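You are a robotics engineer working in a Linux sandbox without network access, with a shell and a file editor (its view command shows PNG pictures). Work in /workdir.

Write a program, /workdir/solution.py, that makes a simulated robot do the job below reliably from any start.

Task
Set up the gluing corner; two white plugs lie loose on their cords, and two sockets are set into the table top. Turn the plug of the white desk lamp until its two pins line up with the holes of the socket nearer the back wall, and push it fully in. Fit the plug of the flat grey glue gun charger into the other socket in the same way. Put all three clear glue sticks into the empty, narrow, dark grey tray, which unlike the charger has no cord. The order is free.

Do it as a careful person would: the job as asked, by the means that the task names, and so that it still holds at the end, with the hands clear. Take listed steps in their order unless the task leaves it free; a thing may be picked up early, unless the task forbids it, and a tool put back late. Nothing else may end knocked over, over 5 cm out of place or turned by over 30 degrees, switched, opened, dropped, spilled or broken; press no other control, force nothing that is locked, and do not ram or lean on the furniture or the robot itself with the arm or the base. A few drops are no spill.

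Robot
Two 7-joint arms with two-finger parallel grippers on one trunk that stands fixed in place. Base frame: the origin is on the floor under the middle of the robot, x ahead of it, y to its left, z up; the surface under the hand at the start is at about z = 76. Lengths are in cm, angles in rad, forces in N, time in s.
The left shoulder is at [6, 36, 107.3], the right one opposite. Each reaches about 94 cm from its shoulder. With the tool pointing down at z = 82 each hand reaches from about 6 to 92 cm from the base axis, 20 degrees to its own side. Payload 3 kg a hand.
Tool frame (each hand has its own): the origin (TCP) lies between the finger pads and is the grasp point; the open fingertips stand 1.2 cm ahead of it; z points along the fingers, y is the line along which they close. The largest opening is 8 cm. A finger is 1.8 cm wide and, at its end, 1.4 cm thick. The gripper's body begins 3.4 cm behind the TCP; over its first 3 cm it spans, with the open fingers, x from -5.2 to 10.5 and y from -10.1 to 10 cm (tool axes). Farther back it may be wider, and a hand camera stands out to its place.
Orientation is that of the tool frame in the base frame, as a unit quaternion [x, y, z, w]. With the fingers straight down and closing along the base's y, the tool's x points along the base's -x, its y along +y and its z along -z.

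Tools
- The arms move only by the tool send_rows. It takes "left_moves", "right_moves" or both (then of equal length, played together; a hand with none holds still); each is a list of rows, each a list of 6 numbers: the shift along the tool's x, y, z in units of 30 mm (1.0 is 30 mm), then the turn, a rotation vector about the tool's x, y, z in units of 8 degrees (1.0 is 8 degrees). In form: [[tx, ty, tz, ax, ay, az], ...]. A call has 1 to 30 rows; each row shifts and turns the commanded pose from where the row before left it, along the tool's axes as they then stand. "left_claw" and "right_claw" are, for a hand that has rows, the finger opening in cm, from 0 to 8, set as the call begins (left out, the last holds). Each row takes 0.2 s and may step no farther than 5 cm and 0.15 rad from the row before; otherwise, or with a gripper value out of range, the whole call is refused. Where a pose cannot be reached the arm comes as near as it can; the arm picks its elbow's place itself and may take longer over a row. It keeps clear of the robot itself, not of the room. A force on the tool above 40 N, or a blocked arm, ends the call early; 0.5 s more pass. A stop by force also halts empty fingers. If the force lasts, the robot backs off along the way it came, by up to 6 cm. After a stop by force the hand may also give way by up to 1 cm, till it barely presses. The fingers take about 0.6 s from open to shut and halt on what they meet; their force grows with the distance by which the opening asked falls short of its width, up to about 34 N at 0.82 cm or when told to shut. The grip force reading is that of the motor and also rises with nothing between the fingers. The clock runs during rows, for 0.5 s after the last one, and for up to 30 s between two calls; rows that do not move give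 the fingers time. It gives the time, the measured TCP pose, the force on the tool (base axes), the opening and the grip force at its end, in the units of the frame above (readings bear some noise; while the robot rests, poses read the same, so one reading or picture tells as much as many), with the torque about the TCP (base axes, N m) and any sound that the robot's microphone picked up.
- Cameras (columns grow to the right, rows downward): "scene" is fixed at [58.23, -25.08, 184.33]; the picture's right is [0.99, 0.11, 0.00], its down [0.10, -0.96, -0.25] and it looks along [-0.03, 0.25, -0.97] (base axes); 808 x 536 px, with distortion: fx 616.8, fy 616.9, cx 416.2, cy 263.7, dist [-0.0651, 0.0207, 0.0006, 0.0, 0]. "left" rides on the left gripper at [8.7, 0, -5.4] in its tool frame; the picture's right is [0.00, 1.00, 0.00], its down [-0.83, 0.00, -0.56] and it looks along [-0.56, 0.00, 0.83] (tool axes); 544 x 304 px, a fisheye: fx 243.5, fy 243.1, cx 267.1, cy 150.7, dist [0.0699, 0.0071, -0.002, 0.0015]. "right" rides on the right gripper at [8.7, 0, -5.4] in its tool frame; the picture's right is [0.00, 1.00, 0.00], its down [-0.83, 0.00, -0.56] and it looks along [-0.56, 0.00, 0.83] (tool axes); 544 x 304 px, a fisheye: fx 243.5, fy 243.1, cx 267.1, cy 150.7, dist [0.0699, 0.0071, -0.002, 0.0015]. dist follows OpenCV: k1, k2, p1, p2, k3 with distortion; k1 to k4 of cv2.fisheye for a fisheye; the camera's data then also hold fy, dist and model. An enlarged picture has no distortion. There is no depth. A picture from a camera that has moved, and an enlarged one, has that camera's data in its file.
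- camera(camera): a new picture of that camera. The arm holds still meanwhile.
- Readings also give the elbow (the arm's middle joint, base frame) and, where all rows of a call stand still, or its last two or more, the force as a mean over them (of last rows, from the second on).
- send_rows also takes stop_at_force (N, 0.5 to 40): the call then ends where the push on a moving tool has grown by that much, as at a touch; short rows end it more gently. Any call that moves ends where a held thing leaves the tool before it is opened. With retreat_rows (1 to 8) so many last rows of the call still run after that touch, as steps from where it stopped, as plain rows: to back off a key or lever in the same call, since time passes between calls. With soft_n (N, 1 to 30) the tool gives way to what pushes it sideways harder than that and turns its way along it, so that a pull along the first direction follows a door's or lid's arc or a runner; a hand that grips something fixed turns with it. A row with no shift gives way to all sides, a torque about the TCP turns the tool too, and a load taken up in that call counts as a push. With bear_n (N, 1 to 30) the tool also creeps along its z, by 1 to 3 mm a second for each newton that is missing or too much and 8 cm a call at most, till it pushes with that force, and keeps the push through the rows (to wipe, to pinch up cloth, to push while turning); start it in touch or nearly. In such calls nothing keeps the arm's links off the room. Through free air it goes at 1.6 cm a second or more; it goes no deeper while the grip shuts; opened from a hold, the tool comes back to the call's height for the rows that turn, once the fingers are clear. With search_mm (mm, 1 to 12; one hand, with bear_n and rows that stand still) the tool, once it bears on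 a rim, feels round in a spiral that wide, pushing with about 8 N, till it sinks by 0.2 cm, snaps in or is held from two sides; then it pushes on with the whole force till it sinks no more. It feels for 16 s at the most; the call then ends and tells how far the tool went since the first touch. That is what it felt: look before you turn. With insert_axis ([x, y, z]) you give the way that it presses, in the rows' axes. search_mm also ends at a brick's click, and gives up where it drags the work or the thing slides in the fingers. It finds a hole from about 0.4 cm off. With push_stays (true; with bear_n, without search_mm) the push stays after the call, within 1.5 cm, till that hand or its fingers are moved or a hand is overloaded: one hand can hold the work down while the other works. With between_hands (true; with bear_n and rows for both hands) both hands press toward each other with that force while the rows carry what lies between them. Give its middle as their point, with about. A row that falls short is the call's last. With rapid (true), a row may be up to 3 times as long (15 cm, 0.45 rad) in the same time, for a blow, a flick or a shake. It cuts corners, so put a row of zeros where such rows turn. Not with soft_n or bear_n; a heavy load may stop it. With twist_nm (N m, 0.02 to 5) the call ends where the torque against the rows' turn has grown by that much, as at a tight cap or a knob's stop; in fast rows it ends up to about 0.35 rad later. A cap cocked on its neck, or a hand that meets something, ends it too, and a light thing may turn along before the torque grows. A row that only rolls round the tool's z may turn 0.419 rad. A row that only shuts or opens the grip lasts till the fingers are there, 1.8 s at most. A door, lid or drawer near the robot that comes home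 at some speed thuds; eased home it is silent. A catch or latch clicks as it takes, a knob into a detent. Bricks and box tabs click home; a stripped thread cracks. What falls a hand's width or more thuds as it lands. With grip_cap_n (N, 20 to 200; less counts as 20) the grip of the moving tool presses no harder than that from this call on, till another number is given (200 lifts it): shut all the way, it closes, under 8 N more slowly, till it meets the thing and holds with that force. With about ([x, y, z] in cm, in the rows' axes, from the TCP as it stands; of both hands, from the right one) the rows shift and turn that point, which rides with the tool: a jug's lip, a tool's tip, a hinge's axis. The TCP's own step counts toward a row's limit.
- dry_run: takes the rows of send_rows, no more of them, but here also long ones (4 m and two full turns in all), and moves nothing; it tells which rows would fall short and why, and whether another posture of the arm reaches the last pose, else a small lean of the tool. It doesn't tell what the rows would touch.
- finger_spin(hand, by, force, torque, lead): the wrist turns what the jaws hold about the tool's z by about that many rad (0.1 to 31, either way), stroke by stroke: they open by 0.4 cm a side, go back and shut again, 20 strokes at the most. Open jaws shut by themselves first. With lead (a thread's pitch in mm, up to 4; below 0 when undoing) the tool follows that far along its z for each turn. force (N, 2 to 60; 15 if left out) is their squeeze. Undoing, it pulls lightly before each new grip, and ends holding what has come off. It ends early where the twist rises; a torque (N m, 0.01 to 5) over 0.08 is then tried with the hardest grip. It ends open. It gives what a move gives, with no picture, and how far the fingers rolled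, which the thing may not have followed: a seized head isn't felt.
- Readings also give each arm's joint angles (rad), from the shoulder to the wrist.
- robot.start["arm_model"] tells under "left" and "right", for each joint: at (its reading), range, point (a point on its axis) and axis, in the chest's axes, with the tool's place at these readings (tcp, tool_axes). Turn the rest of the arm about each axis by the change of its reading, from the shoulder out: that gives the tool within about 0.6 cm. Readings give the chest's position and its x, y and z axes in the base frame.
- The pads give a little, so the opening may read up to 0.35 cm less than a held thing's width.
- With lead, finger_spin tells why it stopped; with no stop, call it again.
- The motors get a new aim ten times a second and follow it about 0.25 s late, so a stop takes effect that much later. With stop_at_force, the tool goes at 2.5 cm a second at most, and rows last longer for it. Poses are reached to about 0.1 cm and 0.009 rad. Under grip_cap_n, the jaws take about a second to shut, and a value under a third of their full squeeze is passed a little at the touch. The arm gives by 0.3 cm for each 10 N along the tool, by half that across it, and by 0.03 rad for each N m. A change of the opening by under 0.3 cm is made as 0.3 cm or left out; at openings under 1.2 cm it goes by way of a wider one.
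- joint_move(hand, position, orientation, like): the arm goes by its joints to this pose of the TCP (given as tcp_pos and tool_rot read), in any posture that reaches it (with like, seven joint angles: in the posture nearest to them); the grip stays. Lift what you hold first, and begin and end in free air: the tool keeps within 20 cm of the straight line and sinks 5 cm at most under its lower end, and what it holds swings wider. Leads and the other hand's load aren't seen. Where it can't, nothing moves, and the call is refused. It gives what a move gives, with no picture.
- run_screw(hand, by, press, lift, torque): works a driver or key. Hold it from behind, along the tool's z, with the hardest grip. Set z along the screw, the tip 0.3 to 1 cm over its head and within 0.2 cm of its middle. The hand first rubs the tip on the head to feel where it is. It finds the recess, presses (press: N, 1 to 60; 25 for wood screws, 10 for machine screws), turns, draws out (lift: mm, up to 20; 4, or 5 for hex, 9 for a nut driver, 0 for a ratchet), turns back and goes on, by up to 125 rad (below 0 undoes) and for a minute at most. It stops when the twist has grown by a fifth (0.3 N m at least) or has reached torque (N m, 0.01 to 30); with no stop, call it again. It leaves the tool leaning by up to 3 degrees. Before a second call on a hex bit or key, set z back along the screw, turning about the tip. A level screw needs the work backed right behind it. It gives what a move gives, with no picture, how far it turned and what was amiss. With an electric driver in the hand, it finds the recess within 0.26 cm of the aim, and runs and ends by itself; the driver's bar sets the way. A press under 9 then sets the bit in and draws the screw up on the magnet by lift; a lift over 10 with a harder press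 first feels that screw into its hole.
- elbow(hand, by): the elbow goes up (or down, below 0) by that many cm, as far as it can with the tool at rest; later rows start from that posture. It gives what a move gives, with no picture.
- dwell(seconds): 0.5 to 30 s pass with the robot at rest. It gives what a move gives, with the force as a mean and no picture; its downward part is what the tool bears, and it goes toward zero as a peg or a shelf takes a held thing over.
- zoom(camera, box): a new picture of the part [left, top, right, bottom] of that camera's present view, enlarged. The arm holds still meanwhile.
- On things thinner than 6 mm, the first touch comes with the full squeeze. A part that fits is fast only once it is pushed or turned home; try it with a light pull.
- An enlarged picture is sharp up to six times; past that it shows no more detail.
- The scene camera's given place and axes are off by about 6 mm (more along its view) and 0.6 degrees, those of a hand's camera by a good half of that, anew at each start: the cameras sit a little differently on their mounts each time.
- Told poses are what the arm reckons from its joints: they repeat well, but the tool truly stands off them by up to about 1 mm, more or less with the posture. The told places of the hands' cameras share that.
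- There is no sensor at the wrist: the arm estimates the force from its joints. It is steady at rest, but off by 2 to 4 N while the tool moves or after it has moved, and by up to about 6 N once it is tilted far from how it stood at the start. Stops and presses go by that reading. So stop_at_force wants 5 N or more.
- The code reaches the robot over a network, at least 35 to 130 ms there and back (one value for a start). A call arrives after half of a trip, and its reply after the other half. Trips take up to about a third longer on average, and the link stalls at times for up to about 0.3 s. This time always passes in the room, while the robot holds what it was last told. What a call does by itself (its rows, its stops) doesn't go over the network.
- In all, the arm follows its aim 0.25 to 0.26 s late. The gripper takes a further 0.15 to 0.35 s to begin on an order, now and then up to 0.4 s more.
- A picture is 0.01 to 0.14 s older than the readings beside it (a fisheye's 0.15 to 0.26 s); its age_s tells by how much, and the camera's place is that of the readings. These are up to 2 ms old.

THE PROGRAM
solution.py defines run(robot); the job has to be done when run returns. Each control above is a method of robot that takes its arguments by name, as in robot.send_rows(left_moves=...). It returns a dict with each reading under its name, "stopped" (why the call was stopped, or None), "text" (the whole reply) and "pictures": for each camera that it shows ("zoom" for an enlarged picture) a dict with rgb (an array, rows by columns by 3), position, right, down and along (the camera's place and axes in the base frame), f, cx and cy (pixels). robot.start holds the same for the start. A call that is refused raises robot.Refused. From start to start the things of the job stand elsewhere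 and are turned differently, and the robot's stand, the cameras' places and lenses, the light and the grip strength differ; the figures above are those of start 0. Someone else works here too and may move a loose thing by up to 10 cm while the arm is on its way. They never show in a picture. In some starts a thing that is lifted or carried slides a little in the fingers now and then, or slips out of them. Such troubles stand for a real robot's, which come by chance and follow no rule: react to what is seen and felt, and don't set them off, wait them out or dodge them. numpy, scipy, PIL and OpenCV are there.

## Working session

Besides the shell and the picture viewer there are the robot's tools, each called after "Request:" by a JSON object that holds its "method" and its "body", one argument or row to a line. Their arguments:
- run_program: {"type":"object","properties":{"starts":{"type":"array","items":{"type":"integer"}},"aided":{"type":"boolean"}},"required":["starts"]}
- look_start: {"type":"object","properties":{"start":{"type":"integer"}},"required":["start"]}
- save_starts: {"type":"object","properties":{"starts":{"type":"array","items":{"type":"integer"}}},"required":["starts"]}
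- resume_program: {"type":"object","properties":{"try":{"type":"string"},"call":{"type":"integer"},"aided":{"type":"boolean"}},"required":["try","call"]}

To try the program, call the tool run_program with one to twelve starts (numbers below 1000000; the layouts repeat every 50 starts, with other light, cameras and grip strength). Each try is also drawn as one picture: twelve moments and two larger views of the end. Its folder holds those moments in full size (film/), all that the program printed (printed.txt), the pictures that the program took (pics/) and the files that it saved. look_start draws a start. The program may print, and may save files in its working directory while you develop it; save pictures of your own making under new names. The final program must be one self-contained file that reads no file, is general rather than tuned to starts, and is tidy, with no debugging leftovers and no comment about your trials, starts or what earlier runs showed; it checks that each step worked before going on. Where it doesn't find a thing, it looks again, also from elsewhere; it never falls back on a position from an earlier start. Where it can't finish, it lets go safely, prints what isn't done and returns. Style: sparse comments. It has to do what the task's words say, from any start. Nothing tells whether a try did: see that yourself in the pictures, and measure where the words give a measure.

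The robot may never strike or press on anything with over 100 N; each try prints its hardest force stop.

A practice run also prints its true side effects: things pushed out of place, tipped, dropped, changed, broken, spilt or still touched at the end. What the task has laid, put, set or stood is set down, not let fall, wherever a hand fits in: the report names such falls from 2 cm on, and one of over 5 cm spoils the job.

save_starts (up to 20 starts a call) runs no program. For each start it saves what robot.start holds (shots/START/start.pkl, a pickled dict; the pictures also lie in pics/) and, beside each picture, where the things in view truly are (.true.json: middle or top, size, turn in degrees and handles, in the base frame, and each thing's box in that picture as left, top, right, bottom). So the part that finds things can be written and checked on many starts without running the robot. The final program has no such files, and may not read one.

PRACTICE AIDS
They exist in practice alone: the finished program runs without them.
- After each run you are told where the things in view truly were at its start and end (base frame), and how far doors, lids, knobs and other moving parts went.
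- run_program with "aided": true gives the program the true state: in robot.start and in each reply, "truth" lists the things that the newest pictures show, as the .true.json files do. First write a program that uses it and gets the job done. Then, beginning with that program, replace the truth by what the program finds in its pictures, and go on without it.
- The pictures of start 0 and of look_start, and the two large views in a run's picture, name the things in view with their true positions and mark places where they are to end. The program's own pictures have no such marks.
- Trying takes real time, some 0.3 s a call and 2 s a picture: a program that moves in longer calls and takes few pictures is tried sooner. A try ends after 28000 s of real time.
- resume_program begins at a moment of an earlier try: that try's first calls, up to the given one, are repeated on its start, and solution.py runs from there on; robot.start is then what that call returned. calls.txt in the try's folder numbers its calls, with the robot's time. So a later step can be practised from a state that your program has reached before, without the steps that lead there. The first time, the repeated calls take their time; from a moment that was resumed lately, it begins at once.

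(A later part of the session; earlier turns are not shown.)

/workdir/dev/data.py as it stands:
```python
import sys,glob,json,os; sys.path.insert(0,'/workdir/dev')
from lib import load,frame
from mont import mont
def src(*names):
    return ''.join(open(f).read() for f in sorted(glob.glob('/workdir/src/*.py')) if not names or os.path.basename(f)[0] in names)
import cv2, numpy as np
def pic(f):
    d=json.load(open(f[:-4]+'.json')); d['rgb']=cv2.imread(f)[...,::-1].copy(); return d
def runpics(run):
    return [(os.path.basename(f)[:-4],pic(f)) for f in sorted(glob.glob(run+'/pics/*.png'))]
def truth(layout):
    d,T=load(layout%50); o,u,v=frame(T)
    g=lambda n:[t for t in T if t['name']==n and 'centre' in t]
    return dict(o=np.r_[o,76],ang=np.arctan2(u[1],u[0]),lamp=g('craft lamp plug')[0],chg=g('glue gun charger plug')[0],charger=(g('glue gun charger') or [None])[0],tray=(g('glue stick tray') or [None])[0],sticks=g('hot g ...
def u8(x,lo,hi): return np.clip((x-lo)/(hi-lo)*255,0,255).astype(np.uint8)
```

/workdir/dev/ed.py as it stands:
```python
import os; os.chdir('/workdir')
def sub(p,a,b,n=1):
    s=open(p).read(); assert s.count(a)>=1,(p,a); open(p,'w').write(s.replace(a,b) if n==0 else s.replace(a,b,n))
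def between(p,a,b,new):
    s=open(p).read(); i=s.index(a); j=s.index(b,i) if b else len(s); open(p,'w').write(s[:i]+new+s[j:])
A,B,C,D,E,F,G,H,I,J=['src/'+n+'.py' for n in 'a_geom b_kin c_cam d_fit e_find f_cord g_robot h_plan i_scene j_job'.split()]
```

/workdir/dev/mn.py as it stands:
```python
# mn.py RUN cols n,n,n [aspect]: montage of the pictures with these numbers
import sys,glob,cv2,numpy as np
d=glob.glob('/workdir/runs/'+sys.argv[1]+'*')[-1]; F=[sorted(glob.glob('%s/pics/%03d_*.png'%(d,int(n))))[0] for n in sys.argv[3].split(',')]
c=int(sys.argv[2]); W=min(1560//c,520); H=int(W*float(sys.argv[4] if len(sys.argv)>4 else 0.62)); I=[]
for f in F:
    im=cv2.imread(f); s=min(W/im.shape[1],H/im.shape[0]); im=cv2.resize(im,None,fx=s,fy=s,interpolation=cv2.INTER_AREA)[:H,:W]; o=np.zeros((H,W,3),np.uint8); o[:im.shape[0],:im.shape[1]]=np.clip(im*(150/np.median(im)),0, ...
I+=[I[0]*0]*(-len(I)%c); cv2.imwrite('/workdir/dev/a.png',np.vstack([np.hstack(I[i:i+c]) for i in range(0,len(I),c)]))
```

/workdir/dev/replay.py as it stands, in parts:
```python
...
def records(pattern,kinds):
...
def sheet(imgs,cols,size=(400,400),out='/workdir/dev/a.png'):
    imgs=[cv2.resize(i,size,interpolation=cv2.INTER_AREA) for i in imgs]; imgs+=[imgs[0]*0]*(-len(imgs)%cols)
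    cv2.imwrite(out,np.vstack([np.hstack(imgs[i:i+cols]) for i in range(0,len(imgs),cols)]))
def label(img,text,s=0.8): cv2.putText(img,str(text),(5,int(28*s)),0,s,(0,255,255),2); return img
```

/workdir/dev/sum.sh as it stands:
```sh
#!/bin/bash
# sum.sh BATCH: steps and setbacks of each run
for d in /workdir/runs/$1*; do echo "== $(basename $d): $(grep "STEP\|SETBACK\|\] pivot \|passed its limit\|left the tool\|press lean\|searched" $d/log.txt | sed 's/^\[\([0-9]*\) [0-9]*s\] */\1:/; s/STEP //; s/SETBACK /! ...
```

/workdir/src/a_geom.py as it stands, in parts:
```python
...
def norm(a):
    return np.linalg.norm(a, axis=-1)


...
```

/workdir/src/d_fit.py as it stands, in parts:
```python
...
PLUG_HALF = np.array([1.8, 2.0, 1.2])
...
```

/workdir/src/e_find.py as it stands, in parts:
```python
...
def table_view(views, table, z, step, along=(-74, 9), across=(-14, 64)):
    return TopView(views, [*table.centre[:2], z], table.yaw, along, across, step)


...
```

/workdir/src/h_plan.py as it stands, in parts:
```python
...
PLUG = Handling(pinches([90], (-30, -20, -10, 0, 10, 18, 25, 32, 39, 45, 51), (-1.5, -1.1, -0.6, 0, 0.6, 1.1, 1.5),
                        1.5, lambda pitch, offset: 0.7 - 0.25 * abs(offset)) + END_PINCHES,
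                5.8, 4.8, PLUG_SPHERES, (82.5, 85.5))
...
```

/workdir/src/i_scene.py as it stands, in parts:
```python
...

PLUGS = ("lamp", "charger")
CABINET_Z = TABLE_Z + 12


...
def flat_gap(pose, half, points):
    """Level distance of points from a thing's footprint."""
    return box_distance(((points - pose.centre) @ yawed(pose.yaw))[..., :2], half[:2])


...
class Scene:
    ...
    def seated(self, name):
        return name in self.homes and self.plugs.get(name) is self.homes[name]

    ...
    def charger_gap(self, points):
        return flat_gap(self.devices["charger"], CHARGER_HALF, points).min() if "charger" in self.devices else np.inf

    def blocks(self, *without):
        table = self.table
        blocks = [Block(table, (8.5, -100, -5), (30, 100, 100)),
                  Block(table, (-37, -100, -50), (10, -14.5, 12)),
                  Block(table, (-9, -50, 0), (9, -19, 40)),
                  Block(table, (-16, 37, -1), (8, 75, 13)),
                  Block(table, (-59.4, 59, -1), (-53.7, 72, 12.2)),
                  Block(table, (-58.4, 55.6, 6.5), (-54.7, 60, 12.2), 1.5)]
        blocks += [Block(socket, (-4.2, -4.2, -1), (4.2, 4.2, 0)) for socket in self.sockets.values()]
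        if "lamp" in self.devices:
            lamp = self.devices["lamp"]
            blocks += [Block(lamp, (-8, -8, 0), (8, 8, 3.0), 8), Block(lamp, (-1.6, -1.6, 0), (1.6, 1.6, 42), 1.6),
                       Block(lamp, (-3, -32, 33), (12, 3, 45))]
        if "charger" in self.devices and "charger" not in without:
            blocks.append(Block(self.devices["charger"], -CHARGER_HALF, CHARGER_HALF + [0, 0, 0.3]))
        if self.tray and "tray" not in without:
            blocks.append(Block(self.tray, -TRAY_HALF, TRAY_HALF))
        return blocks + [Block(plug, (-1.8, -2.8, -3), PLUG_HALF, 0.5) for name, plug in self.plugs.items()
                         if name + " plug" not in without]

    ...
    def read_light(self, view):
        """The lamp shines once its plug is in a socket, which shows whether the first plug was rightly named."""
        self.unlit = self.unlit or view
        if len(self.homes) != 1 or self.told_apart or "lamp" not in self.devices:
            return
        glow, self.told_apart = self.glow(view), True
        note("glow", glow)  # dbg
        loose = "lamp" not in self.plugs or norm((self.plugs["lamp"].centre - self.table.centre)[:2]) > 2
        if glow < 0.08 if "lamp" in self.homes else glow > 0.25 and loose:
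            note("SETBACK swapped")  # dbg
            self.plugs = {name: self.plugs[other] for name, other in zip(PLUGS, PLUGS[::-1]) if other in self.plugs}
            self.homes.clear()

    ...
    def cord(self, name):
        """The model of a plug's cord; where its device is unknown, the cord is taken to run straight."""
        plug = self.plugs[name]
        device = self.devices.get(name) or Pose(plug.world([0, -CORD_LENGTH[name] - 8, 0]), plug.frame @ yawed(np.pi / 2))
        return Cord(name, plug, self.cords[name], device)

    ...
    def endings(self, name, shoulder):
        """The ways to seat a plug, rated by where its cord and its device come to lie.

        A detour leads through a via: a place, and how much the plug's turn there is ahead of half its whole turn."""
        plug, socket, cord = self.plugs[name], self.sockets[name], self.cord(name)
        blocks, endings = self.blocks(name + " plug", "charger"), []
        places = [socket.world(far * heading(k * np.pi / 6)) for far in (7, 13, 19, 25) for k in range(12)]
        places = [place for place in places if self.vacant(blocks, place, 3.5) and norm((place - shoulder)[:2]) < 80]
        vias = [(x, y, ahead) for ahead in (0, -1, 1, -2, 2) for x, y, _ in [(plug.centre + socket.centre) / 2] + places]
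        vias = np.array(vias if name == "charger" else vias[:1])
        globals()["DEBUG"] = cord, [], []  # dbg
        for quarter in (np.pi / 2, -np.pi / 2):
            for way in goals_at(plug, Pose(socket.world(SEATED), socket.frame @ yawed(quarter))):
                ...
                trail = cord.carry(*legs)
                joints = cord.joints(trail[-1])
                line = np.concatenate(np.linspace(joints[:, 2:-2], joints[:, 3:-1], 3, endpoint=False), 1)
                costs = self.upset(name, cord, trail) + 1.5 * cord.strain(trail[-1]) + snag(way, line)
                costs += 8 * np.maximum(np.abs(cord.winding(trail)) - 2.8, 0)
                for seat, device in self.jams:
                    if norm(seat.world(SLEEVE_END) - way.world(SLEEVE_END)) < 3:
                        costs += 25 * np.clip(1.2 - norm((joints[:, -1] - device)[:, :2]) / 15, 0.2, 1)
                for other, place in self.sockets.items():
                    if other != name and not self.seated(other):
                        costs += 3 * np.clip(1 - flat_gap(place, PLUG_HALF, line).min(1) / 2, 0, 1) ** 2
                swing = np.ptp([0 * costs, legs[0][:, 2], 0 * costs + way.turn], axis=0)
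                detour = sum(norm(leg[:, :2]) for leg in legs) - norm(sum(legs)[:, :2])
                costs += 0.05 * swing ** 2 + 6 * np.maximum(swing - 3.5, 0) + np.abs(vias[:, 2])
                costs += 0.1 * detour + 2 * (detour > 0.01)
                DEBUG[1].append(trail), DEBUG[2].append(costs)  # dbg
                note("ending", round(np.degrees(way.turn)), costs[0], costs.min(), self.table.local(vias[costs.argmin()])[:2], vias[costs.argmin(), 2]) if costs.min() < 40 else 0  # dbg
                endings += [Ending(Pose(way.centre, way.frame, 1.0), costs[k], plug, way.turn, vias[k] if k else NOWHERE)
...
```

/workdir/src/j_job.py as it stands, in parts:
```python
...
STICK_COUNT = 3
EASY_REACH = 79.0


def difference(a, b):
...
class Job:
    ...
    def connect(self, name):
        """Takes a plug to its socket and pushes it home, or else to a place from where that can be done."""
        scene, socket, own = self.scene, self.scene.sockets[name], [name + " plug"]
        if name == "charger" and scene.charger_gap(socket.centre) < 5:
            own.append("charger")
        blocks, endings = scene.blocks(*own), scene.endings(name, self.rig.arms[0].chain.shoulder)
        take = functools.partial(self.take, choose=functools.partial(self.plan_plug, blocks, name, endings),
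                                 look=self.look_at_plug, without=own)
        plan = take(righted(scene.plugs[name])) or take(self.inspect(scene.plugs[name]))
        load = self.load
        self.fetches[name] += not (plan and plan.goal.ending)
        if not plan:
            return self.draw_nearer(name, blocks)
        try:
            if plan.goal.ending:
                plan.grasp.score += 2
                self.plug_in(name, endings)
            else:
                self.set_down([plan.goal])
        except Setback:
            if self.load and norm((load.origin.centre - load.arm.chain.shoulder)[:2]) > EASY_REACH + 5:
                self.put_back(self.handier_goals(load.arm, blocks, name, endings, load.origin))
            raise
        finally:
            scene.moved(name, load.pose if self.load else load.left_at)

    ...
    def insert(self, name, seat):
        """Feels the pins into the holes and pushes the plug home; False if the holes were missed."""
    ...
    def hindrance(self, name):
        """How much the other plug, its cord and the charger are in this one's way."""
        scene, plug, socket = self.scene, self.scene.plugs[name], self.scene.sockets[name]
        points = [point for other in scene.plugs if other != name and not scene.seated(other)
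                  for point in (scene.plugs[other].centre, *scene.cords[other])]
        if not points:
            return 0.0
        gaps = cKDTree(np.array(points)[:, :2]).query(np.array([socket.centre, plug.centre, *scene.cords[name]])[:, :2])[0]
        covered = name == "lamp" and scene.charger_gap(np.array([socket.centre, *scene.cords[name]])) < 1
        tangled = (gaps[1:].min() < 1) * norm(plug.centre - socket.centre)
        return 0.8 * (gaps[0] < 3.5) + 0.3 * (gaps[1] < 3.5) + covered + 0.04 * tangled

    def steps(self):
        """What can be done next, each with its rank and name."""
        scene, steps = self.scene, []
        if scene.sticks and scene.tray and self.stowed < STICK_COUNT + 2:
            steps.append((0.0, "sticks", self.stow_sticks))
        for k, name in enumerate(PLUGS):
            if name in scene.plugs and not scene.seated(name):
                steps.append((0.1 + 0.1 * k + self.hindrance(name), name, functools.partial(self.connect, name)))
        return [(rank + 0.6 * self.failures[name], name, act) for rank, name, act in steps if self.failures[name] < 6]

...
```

View /workdir/dev/a.png

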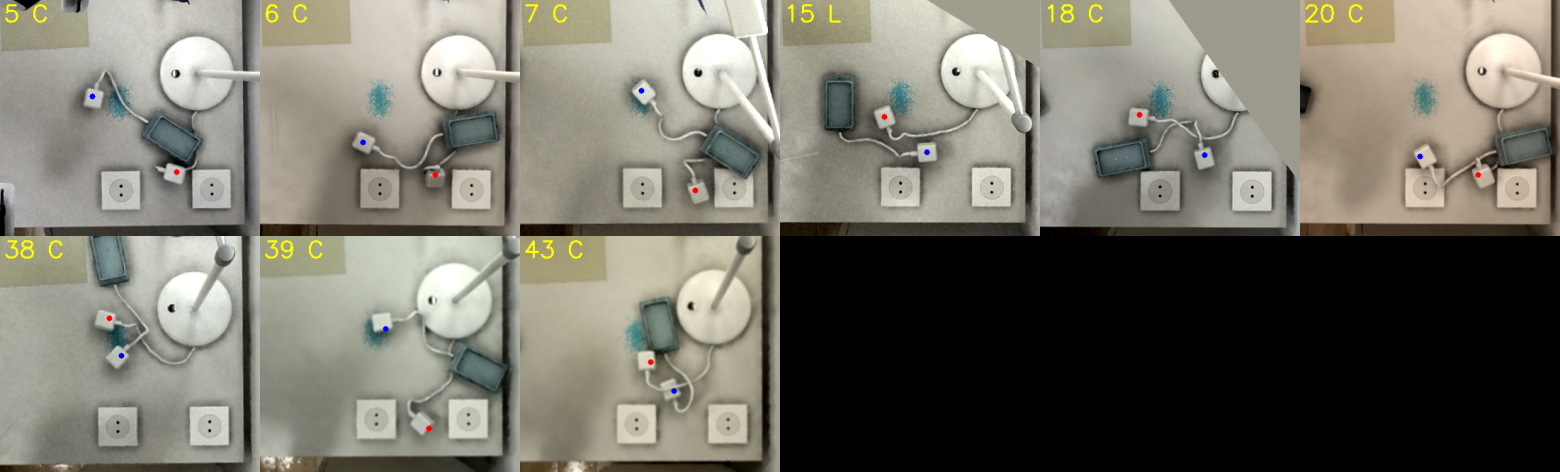

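```bash
cd /workdir && cat src/h_plan.py
```

```text
# ---------------------------------------------------------------- planning

BLOCKED = 50.0
HOVER = 7.0
TRANSIT_Z = TABLE_Z + 17
NOWHERE = np.full(3, np.nan)


class Block:
    """An upright box, its upright edges rounded, that the arms keep clear of."""

    def __init__(self, pose, low, high, rounding=0.0):
        self.pose = Pose(pose.world(np.add(low, high) / 2), pose.frame)
        self.half, self.rounding = np.subtract(high, low) / 2, rounding

    def distance(self, points):
        x, y, z = np.moveaxis(np.abs(self.pose.local(points)) - self.half, -1, 0)
        x, y = x + self.rounding, y + self.rounding
        flat = np.hypot(np.maximum(x, 0), np.maximum(y, 0)) + np.minimum(np.maximum(x, y), 0) - self.rounding
        return np.hypot(np.maximum(flat, 0), np.maximum(z, 0)) + np.minimum(np.maximum(flat, z), 0)


def clearance(blocks, centres, radii):
    """The least gap between each set of spheres and the table or a block."""
    gaps = centres[..., 2] - TABLE_Z
    for block in blocks:
        gaps = np.minimum(gaps, block.distance(centres))
    return gaps - radii


def hand_cost(blocks, centres, frames, gap, load=None):
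    """Grows as the hand comes near something, and is huge where it would touch."""
    balls, radii, body = hand_spheres(gap)
    if load is not None:
        balls = np.concatenate([np.broadcast_to(balls, (len(load), *balls.shape)), load[..., :3]], 1)
        radii = np.concatenate([radii, load[0, :, 3]])
    gaps = clearance(blocks, balls @ inv(frames) + centres[:, None], radii)
    return crowding(gaps[:, :body].min(1), 1.5) + crowding(gaps[:, body:].min(1), 0.4)


def crowding(gap, wanted):
    return 2 * np.maximum(1 - gap / wanted, 0) ** 2 + (gap < 0) * (BLOCKED - 20 * gap)


def play(chain, joints, paths, blocks, gap, load=None):
    """Runs paths through the arm model; returns their costs and the postures they end in."""
    effort, risk, miss = np.zeros((3, len(paths)))
    for leg, (a, b) in enumerate(zip(paths.swapaxes(0, 1)[:-1], paths.swapaxes(0, 1)[1:])):
        for point in np.linspace(a, b, step_count(a, b, 4.0, 0.22) + 1)[1:]:
            frames, before = waypoint_frame(point), joints
            joints, error = chain.track(joints, point[:, :3], frames)
            effort += np.abs(joints - before) @ [1, 1, 1, 1, 0.6, 0.6, 0.4]
            miss = np.maximum(miss, error)
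            if leg:
                cost = hand_cost(blocks, point[:, :3], frames, gap, load if leg < paths.shape[1] - 2 else None)
                risk = np.maximum(risk, cost + crowding(clearance(blocks, *chain.links(joints)).min(1), 2.5))
    limit = np.minimum(joints - chain.low, chain.high - joints).min(1)
    return 0.1 * effort + risk + 6 * np.maximum(0.25 - limit, 0) + (miss > 0.4) * (BLOCKED + miss), joints


def both_ways(turn):
    turn = wrap(turn)
    return turn, turn - 2 * np.pi * np.where(turn < 0, -1, 1)


def wrist_change(chain, starts, ends):
    """Roughly how far the last joint turns between two waypoints."""
    swing = bearing(ends[..., :3] - chain.shoulder) - bearing(starts[..., :3] - chain.shoulder)
    return wrap(swing) - (ends[..., 5] - starts[..., 5])


def routes(chain, joints, starts, goals, heights, blocks, gap, load=None, vias=NOWHERE):
    """The best way from each start to its goal: up, across and down. Returns costs, postures, paths.

    An empty hand may turn either way round; a loaded one turns as its goal says, and passes its via point."""
    options, extra = [], []
    turns = goals[:, 5] - starts[:, 5]
    turns = both_ways(turns) if load is None else [turns]
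    for turn, (rank, height), inward in itertools.product(turns, enumerate(heights), (0, 1)):
        end = goals.copy()
        end[:, 5] = starts[:, 5] + turn
        up, over = starts.copy(), end.copy()
        up[:, 2] = np.maximum(starts[:, 2], height)
        over[:, 2] = np.maximum(end[:, 2], height)
        via = (up + over) / 2
        if inward:
            out = via[:, :2] - chain.shoulder[:2]
            via[:, :2] = chain.shoulder[:2] + unit(out) * np.clip(norm(out) - 6, 45, 62 if load is None else 90)[:, None]
            via[:, 5] = over[:, 5] if load is None else via[:, 5]
        via[:, :2] = np.where(np.isnan(vias), via[:, :3], vias)[:, :2]
        via[:, 5] += np.nan_to_num(vias[..., 2])
        options.append(np.stack([starts, up, via, over, end], 1))
        extra.append(np.full(len(starts), 0.3 * rank + 0.3 * inward))
    paths, costs = np.concatenate(options), np.concatenate(extra)
    owner = np.tile(np.arange(len(starts)), len(options))
    ends = joints[owner]
    likely = chain.overturn(ends[:, 6] + wrist_change(chain, paths[:, 0], paths[:, -1])) < 1.0
    costs[~likely] = np.inf
    if likely.any():
        played, ends[likely] = play(chain, ends[likely], paths[likely], blocks, gap,
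                                    None if load is None else load[owner[likely]])
        costs[likely] += played
    best = costs.reshape(len(options), -1).argmin(0) * len(starts) + np.arange(len(starts))
    return costs[best], ends[best], paths[best]


class Goal(Pose):
    """A place for a thing and the turn that leads there.

    A plug's goal belongs to an ending and, if the plug is pivoted there, has the way the tool's x must face."""

    def __init__(self, pose, cost, turn, ending=None, facing=(0, 0, 0), via=NOWHERE):
        super().__init__(pose.centre, pose.frame)
        self.cost, self.turn, self.ending, self.facing = cost, turn, ending, np.array(facing, float)
        self.via = ending.via if ending else via


def goals_at(thing, pose, cost=0.0):
    turns = both_ways(pose.yaw - thing.yaw)
    return [Goal(pose, cost + 0.1 * turn ** 2, turn) for turn in turns]


def gathered(things, *names):
    return [np.array([getattr(thing, name) for thing in things], float) for name in names]


class Handling:
    """How a kind of thing is held: grasps in its own frame, finger openings, covering spheres, carrying heights."""

    def __init__(self, grasps, opening, release, spheres, lifts):
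        self.grasps, self.opening, self.release = grasps, opening, release
        self.spheres, self.lifts = np.array(spheres, float), lifts

    def load(self, centres, frames):
        """The covering spheres in the tool frames of these grasps."""
        balls = (self.spheres[:, :3] - centres[:, None]) @ frames
        return np.concatenate([balls, np.broadcast_to(self.spheres[:, 3:], (*balls.shape[:2], 1))], -1)


def tip_depth(pitch):
    """How far the fingertips reach below the TCP when the tool leans."""
    return 1.2 * np.cos(pitch) + 0.9 * abs(np.sin(pitch))


def pinches(axes, pitches, offsets, offset_cost, height):
    """Grasps along level axes of a thing, the TCP's height given by lean and offset; their score is a cost."""
    return [Pose(heading(axis) * offset + UP * height(pitch, offset), tool_frame(axis + flip, pitch),
                 1.5 * pitch ** 2 + offset_cost * abs(offset) ** 3)
            for axis in np.radians(axes) for flip in (0, np.pi) for pitch in np.radians(pitches) for offset in offsets]


FAR_LEANS = (0, 20, 32, 42, 52)
PLUG_SPHERES = [(0, 0, 0, 2.3), (0, 0, -2.2, 0.9), (0, -2.8, 0.15, 0.5)]
END_PINCHES = [Pose(0.15 * UP - 1.8 * grasp.frame[:, 2], grasp.frame, 12.0)
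               for grasp in pinches([0], np.r_[-85:-20:10, 25:90:10], [0], 0.0, lambda *_: 0.0)]
PLUG = Handling(pinches([90], (-30, -20, -10, 0, 10, 18, 25, 32, 39, 45, 51), (-1.5, -1.1, -0.6, 0, 0.6, 1.1, 1.5),
                        1.5, lambda pitch, offset: 0.7 - 0.25 * abs(offset)) + END_PINCHES,
                5.8, 4.8, PLUG_SPHERES, (82.5, 85.5))
PLUG_CORNERS = Handling(pinches([32, 45, 57, 90, 123, 135, 148], FAR_LEANS, (-1.0, 0, 1.0), 1.0, lambda *_: 0.4)
                        + [grasp for grasp in pinches([-15, 0, 15, 75, 90, 105], FAR_LEANS[2:], (-2.6, -2.1, 2.1, 2.6),
                                                      0.3, lambda *_: 0.5) if dot(grasp.centre, grasp.frame[:, 2]) < 0]
                        + [Pose(-back * grasp.frame[:, 2], grasp.frame, 1 + back ** 2) for back in (0.6, 1.4, 2.1)
                           for grasp in pinches([72, 90, 108], (62, 72, 82, 92, 102), [0], 0.0, lambda *_: 0.0)],
                        6.6, 6.6, PLUG_SPHERES, (80.5, 83.5))
PLUG_FALLEN = Handling([Pose(np.zeros(3), rot([0, side * roll, 0])).carrying(grasp) for side in (-1, 1)
                        for roll, offsets in ((0.4, [0]), (0.6, [0]), (0.75, [0]), (0.9, [0]), (1.57, [-1.3, 1.3]))
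                        for grasp in pinches([75, 90, 105], (-20, *FAR_LEANS), offsets, 1.0, lambda *_: 0.5)]
                       + [Pose(grasp.centre, grasp.frame) for grasp in END_PINCHES],
                       5.8, 5.2, PLUG_SPHERES[:1], (81.5, 84.5))
CORD = Handling(pinches([-30, 0, 30], FAR_LEANS, [0], 0.0, lambda *_: 0.0), 3.6, 3.0, [(0, 0, 0, 0.3)], (78.5, 80.0))
STICK = Handling(pinches([0], (-15, 0, 15, 30, 42), (-3.5, -2, 0, 2, 3.5), 0.06,
                         lambda pitch, offset: tip_depth(pitch) - 0.22),
                 2.6, 1.2, [(x, 0, 0, 0.4) for x in (-4.7, -2.3, 2.3, 4.7)], (81.3, 85.0, 92.0))
STICK_NARROW, STICK_ASKEW = (Handling(STICK.grasps, opening, STICK.release, STICK.spheres, STICK.lifts)
                             for opening in (1.5, 5.0))
LEANS, MOST_LEAN = np.radians(np.arange(-24, 49, 3.0)), np.radians(53)


def stretch_cost(spare):
    cost = 2 * np.maximum(1 - spare / 4, 0) ** 2 + 6 * np.maximum(1 - spare / 0.9, 0) ** 2
    return np.where(spare > -0.2, cost, np.inf)


def standing_cost(arm, blocks, centres, frames, gap):
    costs = stretch_cost(arm.chain.spare_reach(centres, frames))
    costs[frames[:, 2, 2] > -np.cos(MOST_LEAN)] = np.inf
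    near = costs < BLOCKED
    if near.any():
        costs[near] += hand_cost(blocks, centres[near], frames[near], gap)
    return costs


def lean_costs(arm, blocks, points, facing):
    """The tool's frames for all leans, facing one way, and the cost of each at each of some close points."""
    frames = tool_frame(np.full(len(LEANS), bearing(facing)), LEANS)
    room = hand_cost(blocks, np.tile(points.mean(0), (len(LEANS), 1)), frames, PLUG.release)
    return frames, 1.5 * LEANS ** 2 + room + stretch_cost(arm.chain.spare_reach(points[:, None], frames))


def placings(arm, blocks, handling, grasps, starts, goals):
    """For each grasp, held at its start, and each goal: the cost of being there and the tool's waypoint."""
    centres, frames, costs, turns, facings = gathered(goals, "centre", "frame", "cost", "turn", "facing")
    grasp_centres, grasp_frames = gathered(grasps, "centre", "frame")
    centres, frames = centres + turned(frames, grasp_centres[:, None]), frames @ grasp_frames[:, None]
    places = waypoint(centres, frames)
    places[..., 5] = starts[:, 5:] + turns + wrap(places[..., 5] - starts[:, 5:] - turns)
    wrist = arm.joints[6] + wrist_change(arm.chain, arm.point, starts)
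    middle = (arm.chain.low[6] + arm.chain.high[6]) / 2
    wrist = (middle + wrap(wrist - middle))[:, None] + wrist_change(arm.chain, starts[:, None], places)
    facing = dot(frames[..., 0], facings) >= 0.5 * norm(facings)
    costs = np.where(facing & (arm.chain.overturn(wrist) < 0.7), costs, np.inf)
    for k, goal in enumerate(goals):
        if goal.facing.any():
            costs[:, k] += lean_costs(arm, blocks, goal.ending.seat.world(grasp_centres), goal.facing)[1].min(1)
    open_ = costs < BLOCKED
    costs[open_] += standing_cost(arm, blocks, centres[open_] + 0.4 * UP, frames[open_], handling.release)
    return costs, places


def pairings(arm, blocks, handling, thing, goals, skew=0.0, container=()):
    """The grasps that can be taken, with their waypoints, and their costs and waypoints at each goal."""
    centres, frames, costs = gathered(handling.grasps, "centre", "frame", "score")
    centres, frames = thing.world(centres), yawed(skew) @ thing.frame @ frames
    costs += standing_cost(arm, [*blocks, *container], centres, frames, handling.opening)
    costs += 0.2 * max(-arm.side * thing.centre[1] - 0.2 * thing.centre[0], 0)
    open_ = np.flatnonzero(costs < BLOCKED)
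    if not len(open_):
        return [], np.zeros((0, 6)), np.zeros((0, len(goals))), None
    grasps, picks = [handling.grasps[k] for k in open_], waypoint(centres[open_], frames[open_])
    there, places = placings(arm, blocks, handling, grasps, picks, goals)
    return grasps, picks, costs[open_, None] + there, places


Plan = collections.namedtuple("Plan", "cost arm handling grasp skew goal")


def plan_move(arms, blocks, handling, thing, goals, skews=(0.0,), limit=BLOCKED, container=()):
    """The best plan for moving a thing, or None.

    Fingers that close at a skew turn the thing square. The container's blocks count only at the grasp."""
    best = Plan(limit, None, None, None, None, None)
    for skew, arm in itertools.product(skews, arms):
        grasps, picks, costs, places = pairings(arm, blocks, handling, thing, goals, skew, container)
        costs = costs + 20 * skew ** 2 + (skew != 0)
        order = np.argsort(costs, axis=None)
        for first in range(0, min(240, len(order)), 40):
            g, k = np.unravel_index(order[first:first + 40], costs.shape)
            hopeful = costs[g, k] + 0.5 < best.cost
            if not hopeful.any():
                break
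            g, k = g[hopeful], k[hopeful]
            used, which = np.unique(g, return_inverse=True)
            coming, joints, _ = plan_travel(arm, blocks, picks[used], handling.opening)
            total = costs[g, k] + coming[which]
            open_ = total < best.cost
            if not open_.any():
                continue
            g, k = g[open_], k[open_]
            load = handling.load(*gathered([grasps[i] for i in g], "centre", "frame"))
            total = total[open_] + routes(arm.chain, joints[which[open_]], picks[g], places[g, k], handling.lifts,
                                          blocks, handling.release, load, gathered(goals, "via")[0][k])[0]
            i = total.argmin()
            if total[i] < best.cost:
                best = Plan(total[i], arm, handling, grasps[g[i]], skew, goals[k[i]])
    return best if best.arm else None


def plan_carry(arm, blocks, handling, grasp, goals):
    """The best goal for a thing that is held, and the path of the tool there."""
    (costs,), (ends,) = placings(arm, blocks, handling, [grasp], arm.point[None], goals)
    k = np.argsort(costs)[:32]
    k = k[costs[k] < BLOCKED]
    if not len(k):
        return None, None
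    load = np.repeat(handling.load(grasp.centre[None], grasp.frame[None]), len(k), 0)
    ways, _, paths = routes(arm.chain, np.tile(arm.joints, (len(k), 1)), np.tile(arm.point, (len(k), 1)),
                            ends[k], handling.lifts, blocks, handling.release, load, gathered(goals, "via")[0][k])
    best = (costs[k] + ways).argmin()
    if costs[k[best]] + ways[best] > 20: dump("carry", joints=arm.joints, name=arm.name, tool=arm.pose, path=paths[best], load=load[0], blocks=[(b.pose, b.half, b.rounding) for b in blocks])  # dbg
    note("carry cost", costs[k[best]], ways[best], "turn", np.degrees(paths[best, -1, 5] - paths[best, 0, 5]))  # dbg
    return (goals[k[best]], paths[best]) if costs[k[best]] + ways[best] < BLOCKED else (None, None)


def plan_press(arm, blocks, top):
    """The tool's pose with its shut fingertips on a plug's top, and the place of their lowest edge in its frame."""
    azimuths, leans, insets = (part.ravel() for part in np.meshgrid(
        np.arange(24) * np.pi / 12, np.radians(np.arange(-18, 49, 6)), (0, 0.5, 1.0, 1.4)))
    frames, tips = tool_frame(azimuths, leans), np.stack([-0.8 * np.sign(leans), 0 * leans, 0 * leans + 1.2], -1)
    centres = top + insets[:, None] * unit((arm.chain.shoulder - top) * [1, 1, 0]) - turned(frames, tips)
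    costs = leans ** 2 + 4 * insets + standing_cost(arm, blocks, centres - 0.5 * UP, frames, 0.0)
    k = np.argsort(costs)[:60]
    costs = costs[k] + plan_travel(arm, blocks, waypoint(centres[k], frames[k]), 0.0)[0]
    best = k[costs.argmin()]
    return (Pose(centres[best], frames[best]), tips[best]) if costs.min() < BLOCKED else (None, None)


def plan_travel(arm, blocks, targets, gap):
    """Costs, end postures and paths of the empty hand going to each of these waypoints."""
    near = norm((targets[:, :3] - arm.pose.centre)[:, :2]).min() < 6
    heights = (TABLE_Z + 9, TRANSIT_Z) if near else (TRANSIT_Z, TRANSIT_Z + 9)
    return routes(arm.chain, np.tile(arm.joints, (len(targets), 1)), np.tile(arm.point, (len(targets), 1)),
                  targets, heights, blocks, gap)
```

```bash
cd /workdir && ls runs | wc -l; for d in runs/*[16]8 runs/*[38]8 runs/*[49]3 runs/*[16]5 runs/*[38]2 runs/*[27]0; do [ -f $d/log.txt ] && bash dev/sum.sh $(basename $d) | cut -c1-330; done
```

```text
149
== 025_start418: 20:sticks 68:charger 104:lamp 104:!no grasp was found 115:lamp 115:!no grasp was found 124:lamp 124:!no grasp was found 140:lamp 140:!no grasp was found 150:lamp 150:!no grasp was found 160:lamp 160:!no grasp was found 
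Not done: the lamp's plug is not in its socket
== 031_start418: 18:charger 53:lamp 80:lamp 84:!the plug is not where it was 93:lamp 97:!neither the plug nor its cord can be reached 107:lamp 111:!neither the plug nor its cord can be reached 126:lamp 130:!the plug is not where it was 145:searched (-62 8) False 150:searched (-62 40) False 157:searched (-38 40) False 166:searche
Not done: the lamp's plug is not in its socket
== 034_start418: 8:lamp 27:lamp 45:lamp 67:lamp 88:lamp 92:!the plug is not where it was 101:lamp 108:!the plug is not squarely in the fingers 120:lamp 122:!the plug is not where it was 134:lamp 169:press 192:charger 218:press 232:!the plug does not go fully in 241:charger 272:press 
== 041_start368: 18:charger 55:lamp 73:lamp 81:pivot 107:press 118:65N 
== 045_start468: 15:charger 48:lamp 64:lamp 71:!the plug is not squarely in the fingers 81:lamp 83:!the plug is not where it was 90:lamp 115:press 138:!the plug stands on its cord 150:lamp 185:press 207:!the cord cannot be reached 214:lamp 216:!the plug is not where it was 223:lamp 251:press 272:!the plug stands on its cord 
Not done: the lamp's plug is not in its socket
== 021_start338: 17:sticks 66:lamp 81:!the thing cannot be carried there in this grasp 97:charger 106:SLIP 106:!the thing slipped or was held back 120:lamp 125:!the plug is not squarely in the fingers 139:lamp 144:!the plug is not squarely in the fingers 164:lamp 169:!the plug is not squarely in the fingers 184:charger 192:!the 
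Not done: the lamp's plug is not in its socket
Not done: the charger's plug is not in its socket
== 041_start388: 16:charger 52:lamp 74:searched (-62 8) False 79:searched (-62 40) True 79:lamp 102:searched (-62 8) True 102:lamp 108:SLIP 108:!the plug is not squarely in the fingers 123:searched (-62 8) True 123:lamp 129:!the plug is not squarely in the fingers 141:lamp 146:!the plug is not squarely in the fingers 162:lamp 17
== 045_start438: 18:charger 57:lamp 75:lamp 80:!the plug is not squarely in the fingers 92:lamp 111:lamp 116:!the plug is not squarely in the fingers 128:lamp 146:lamp 151:!the plug is not squarely in the fingers 169:lamp 176:!the plug is not squarely in the fingers 187:lamp 206:lamp 242:!the thing cannot be carried there in thi
Not done: the lamp's plug is not in its socket
== 021_start343: 19:sticks 71:lamp 79:pivot 107:press 134:sticks 135:!the arm met something on its way 147:charger 150:!the plug is not where it was 163:charger 163:!no grasp was found 175:charger 175:!no grasp was found 192:charger 192:!no grasp was found 203:charger 203:!no grasp was found 215:charger 215:!no grasp was found 
Not done: the charger's plug is not in its socket
== 022_start443: 18:sticks 65:charger 73:!the plug is not squarely in the fingers 87:lamp 
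NameError: name 'scene' is not defined. Did you mean: 'self.scene'?
== 041_start393: 18:charger 25:!the fingers came down on something 36:lamp 44:pivot 73:press 97:charger 101:!the cord cannot be reached 111:charger 113:!the cord cannot be reached 128:charger 158:charger 169:SLIP 188:charger 190:!the cord cannot be reached 200:charger 202:!the cord cannot be reached 212:charger 214:!the cord can
Not done: the charger's plug is not in its socket
== 045_start493: 18:charger 22:!the fingers came down on something 33:lamp 41:pivot 71:51N 93:press 117:charger 136:charger 
== 017_start315: 20:sticks 72:lamp 
_pickle.PicklingError: Can't pickle <class '<run_path>.Cord'>: import of module '<run_path>' failed
== 019_start315: 20:sticks 72:lamp 109:charger 
== 023_start332: 17:sticks 63:lamp 63:!no grasp was found 71:charger 106:lamp 106:!no grasp was found 113:lamp 113:!no grasp was found 126:lamp 126:!no grasp was found 133:lamp 133:!no grasp was found 140:lamp 140:!no grasp was found 
Not done: the lamp's plug is not in its socket
== 028_start432: 17:lamp 19:!neither the plug nor its cord can be reached 28:charger 66:lamp 89:lamp 111:lamp 135:searched (-62 8) True 135:lamp 137:!the plug is not where it was 152:searched (-62 8) False 159:searched (-62 40) False 164:searched (-38 40) False 169:searched (-38 8) True 169:lamp 171:!the plug is not where it was
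Not done: the lamp's plug is not in its socket
== 029_start432: 
== 041_start382: 18:lamp 20:!the cord cannot be reached 30:charger 67:lamp 91:lamp 119:lamp 146:lamp 149:!the plug is not where it was 160:lamp 163:!the plug is not where it was 178:lamp 180:!the plug is not where it was 198:searched (-62 8) False 205:searched (-62 40) False 211:searched (-38 40) False 216:searched (-38 8) True 
Not done: the lamp's plug is not in its socket
== 045_start482: 18:lamp 20:!the cord cannot be reached 30:charger 57:press 81:lamp 106:lamp 135:lamp 160:lamp 172:!the thing cannot be carried there in this grasp 184:lamp 206:lamp 216:!the thing cannot be carried there in this grasp 232:lamp 263:lamp 265:!the cord cannot be reached 276:lamp 278:!the cord cannot be reached 289:
Not done: the lamp's plug is not in its socket
== 023_start320: 20:sticks 70:charger 95:press 106:58N 109:!the plug does not go fully in 121:lamp 149:press 174:charger 176:!the plug is not where it was 189:lamp 194:!the plug is not squarely in the fingers 211:lamp 229:!something lies on the socket 247:charger 272:lamp 272:!no grasp was found 289:charger 303:48N 305:46N 307:!
Not done: the lamp's plug is not in its socket
Not done: the charger's plug is not in its socket
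== 041_start370: 16:charger 58:press 58:!there is no clear way for the arm 66:lamp 74:pivot 81:pivot 88:pivot 95:pivot 102:pivot 109:pivot 116:!the pins do not find the holes 129:charger 158:press 192:press 208:!the plug does not go fully in 216:charger 243:press 279:press 293:!the plug does not go fully in 306:lamp 347:!swapped
Not done: the lamp's plug is not in its socket
Not done: the charger's plug is not in its socket
== 045_start420: 16:charger 25:SLIP 25:!the thing slipped or was held back 34:lamp 42:!the thing cannot be carried there in this grasp 55:charger 86:press 110:!the cord cannot be reached 117:charger 132:40N 134:48N 136:!something lies on the socket 154:lamp 184:press 207:!the plug stands on its cord 214:lamp 231:charger 262:pres
Not done: the lamp's plug is not in its socket
```

```bash
cd /workdir && cp -r src dev/src_bak_045 && python3 - <<'E'
import sys; sys.path.insert(0,'dev')
from ed import *
sub(I,'''PLUGS = ("lamp", "charger")
''','''PLUGS = ("lamp", "charger")
OTHER = dict(zip(PLUGS, PLUGS[::-1]))
''')
sub(I,'''    def blocks(self, *without):''','''    def cord_gap(self, name, points):
        """Level distance of points from a loose plug's middle and its cord."""
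        loose = [self.plugs[name].centre, *self.cords[name]] if name in self.plugs and not self.seated(name) else []
        return cKDTree(np.reshape(loose, (-1, 3))[:, :2]).query(points[..., :2])[0]

    def tangled(self, name):
        return self.cord_gap(OTHER[name], np.array([self.plugs[name].centre, *self.cords[name]])).min() < 1

    def blocks(self, *without):''')
sub(I,'''{name: self.plugs[other] for name, other in zip(PLUGS, PLUGS[::-1]) if other in self.plugs}''','''{OTHER[name]: plug for name, plug in self.plugs.items()}''')
between(I,'''                for other, place in self.sockets.items():
                    if other != name''','''                swing = ''','''                if not self.seated(other):
                    costs += 3 * np.clip(1 - flat_gap(self.sockets[other], PLUG_HALF, line).min(1) / 2, 0, 1) ** 2
                    costs += 15 * np.clip(1 - self.cord_gap(other, line).min(1) / 4, 0, 1)
''')
sub(I,'''plug, socket, cord = self.plugs[name], self.sockets[name], self.cord(name)''','''plug, socket, cord, other = self.plugs[name], self.sockets[name], self.cord(name), OTHER[name]''')
between(J,'''        points = [point for other in scene.plugs if other != name''','''
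    def steps(self):''','''        crowded = scene.cord_gap(OTHER[name], np.array([socket.centre, plug.centre])) < 3.5
        covered = name == "lamp" and scene.charger_gap(np.array([socket.centre, *scene.cords[name]])) < 1
        return crowded @ [0.8, 0.3] + covered + 0.04 * scene.tangled(name) * norm(plug.centre - socket.centre)
''')
sub(J,'''        blocks, endings = scene.blocks(*own), scene.endings''','''        self.handlings[name].lifts = LIFTS_OVER_PLUG if name == "charger" and scene.tangled(name) else PLUG.lifts
        blocks, endings = scene.blocks(*own), scene.endings''')
sub(J,'''EASY_REACH = 79.0
''','''EASY_REACH = 79.0
LIFTS_OVER_PLUG = (91.0, 87.0, 83.0)
''')
E
sed -n '/def endings/,/def drag/p' src/i_scene.py | sed -n 18,32p; sed -n '/def hindrance/,/def steps/p' src/j_job.py; cd dev; OMP_NUM_THREADS=1 python3 t_end.py "[5,6,7,15,18,20,38,39,43]" 5
```

```text
                costs = self.upset(name, cord, trail) + 1.5 * cord.strain(trail[-1]) + snag(way, line)
                costs += 8 * np.maximum(np.abs(cord.winding(trail)) - 2.8, 0)
                for seat, device in self.jams:
                    if norm(seat.world(SLEEVE_END) - way.world(SLEEVE_END)) < 3:
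                        costs += 25 * np.clip(1.2 - norm((joints[:, -1] - device)[:, :2]) / 15, 0.2, 1)
                if not self.seated(other):
                    costs += 3 * np.clip(1 - flat_gap(self.sockets[other], PLUG_HALF, line).min(1) / 2, 0, 1) ** 2
                    costs += 15 * np.clip(1 - self.cord_gap(other, line).min(1) / 4, 0, 1)
                swing = np.ptp([0 * costs, legs[0][:, 2], 0 * costs + way.turn], axis=0)
                detour = sum(norm(leg[:, :2]) for leg in legs) - norm(sum(legs)[:, :2])
                costs += 0.05 * swing ** 2 + 6 * np.maximum(swing - 3.5, 0) + np.abs(vias[:, 2])
                costs += 0.1 * detour + 2 * (detour > 0.01)
                DEBUG[1].append(trail), DEBUG[2].append(costs)  # dbg
                note("ending", round(np.degrees(way.turn)), costs[0], costs.min(), self.table.local(vias[costs.argmin()])[:2], vias[costs.argmin(), 2]) if costs.min() < 40 else 0  # dbg
                endings += [Ending(Pose(way.centre, way.frame, 1.0), costs[k], plug, way.turn, vias[k] if k else NOWHERE)
    def hindrance(self, name):
        """How much the other plug, its cord and the charger are in this one's way."""
        scene, plug, socket = self.scene, self.scene.plugs[name], self.scene.sockets[name]
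        crowded = scene.cord_gap(OTHER[name], np.array([socket.centre, plug.centre])) < 3.5
        covered = name == "lamp" and scene.charger_gap(np.array([socket.centre, *scene.cords[name]])) < 1
        return crowded @ [0.8, 0.3] + covered + 0.04 * scene.tangled(name) * norm(plug.centre - socket.centre)

    def steps(self):
5 l 17.1: -166=0 193=5 13=8 | c 6.5: 103v2=0 103v0=0 103=17 -76v2=20 0.3s
6 l 15.8: -91=0 88=6 268=24 | c 8.9: 205v0=0 205=4 25=8 -154v1=30 0.2s
7 l 7.1: -109=0 70=1 | c 10.8: 228=0 48v0=6 48=9 -311v-2=27 0.2s
15 l 0.9: 69=0 249=11 | c 0.3: -5=0 174v0=12 174=14 -185v-1=23 0.3s
18 l 1.9: 5=0 185=0 | c 2.5: -105=0 74v-2=2 74=5 -285v0=16 0.2s
20 l 31.8: 66=0 -113=9 246=28 | c 10.7: 61v2=0 241v0=4 61v0=7 61=10 0.3s
38 l 2.6: 194=0 14=1 | c 4.9: 134v1=0 134=0 -45v2=5 -45v0=9 0.3s
39 l 0.2: 30=0 -149=6 | c 27.7: 170=0 -9v1=13 -9v0=15 -9=18 0.3s
43 l 0.9: 84=0 264=16 | c 12.4: 248=0 68v2=5 68=9 0.2s
```

View /workdir/dev/a.png

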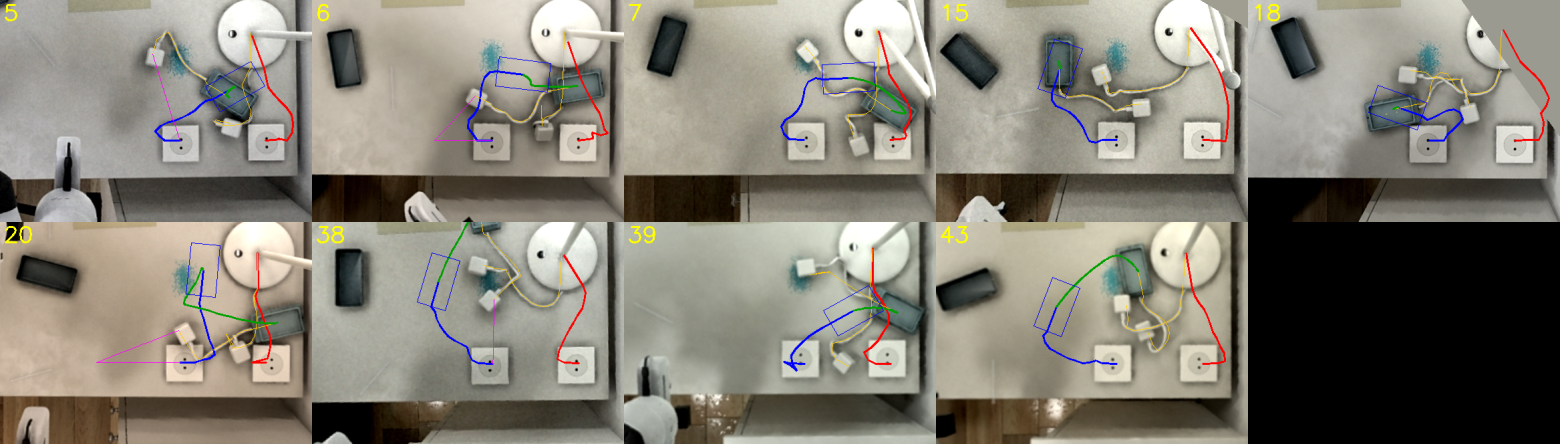

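```bash
cd /workdir/dev && cat > fz.py <<'E'
# fz.py cols RUN:index:u:v:r ... : enlarged survey top views
from replay import *
imgs=[]
for a in sys.argv[2:]:
    run,k,u,v,h=a.split(':'); u,v,h=float(u),float(v),float(h); r=list(records('*'+run,['survey']))[int(k)]; S=r.scene
    top=table_view(r.views,S.table,77,h/260,(u-h,u+h),(v-h,v+h))
    im=np.clip((top.rgb/np.median(top.rgb)-0.25)*190,0,255).astype(np.uint8)[...,::-1].copy()
    imgs.append(label(im[::-1].copy(),'%d/%d'%(r.start,r.n)))
cols=int(sys.argv[1]); W=min(1560//cols,520); sheet(imgs,cols,(W,W))
E
python3 fz.py 3 045_start468:0:-16:12:10 045_start468:1:-16:8:10 045_start493:0:-13:10:10; cp a.png b.png; ls ../runs/045_start468/pics/*.png | xargs -n1 basename | sed 's/.png//' | head -48 | tr '\n' ' '; python3 mn.py 045_start468 4 20,25,27,29 1.0 2>&1 | tail -1
```

```text
000_left 000_right 000_scene 001_scene 002_zoom 005_zoom 006_zoom 007_zoom 008_right 012_scene 013_zoom 014_zoom 015_zoom 016_zoom 017_zoom 020_zoom 025_zoom 027_zoom 030_zoom 031_zoom 033_zoom 047_zoom 052_scene 053_zoom 054_zoom 055_zoom 056_zoom 057_zoom 060_zoom 072_scene 073_zoom 074_zoom 075_zoom 076_zoom 077_zoom 080_zoom 082_zoom 092_scene 093_zoom 094_zoom 095_zoom 096_zoom 097_zoom 100_zoom 102_scene 103_zoom 104_zoom 105_zoom IndexError: list index out of range
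```

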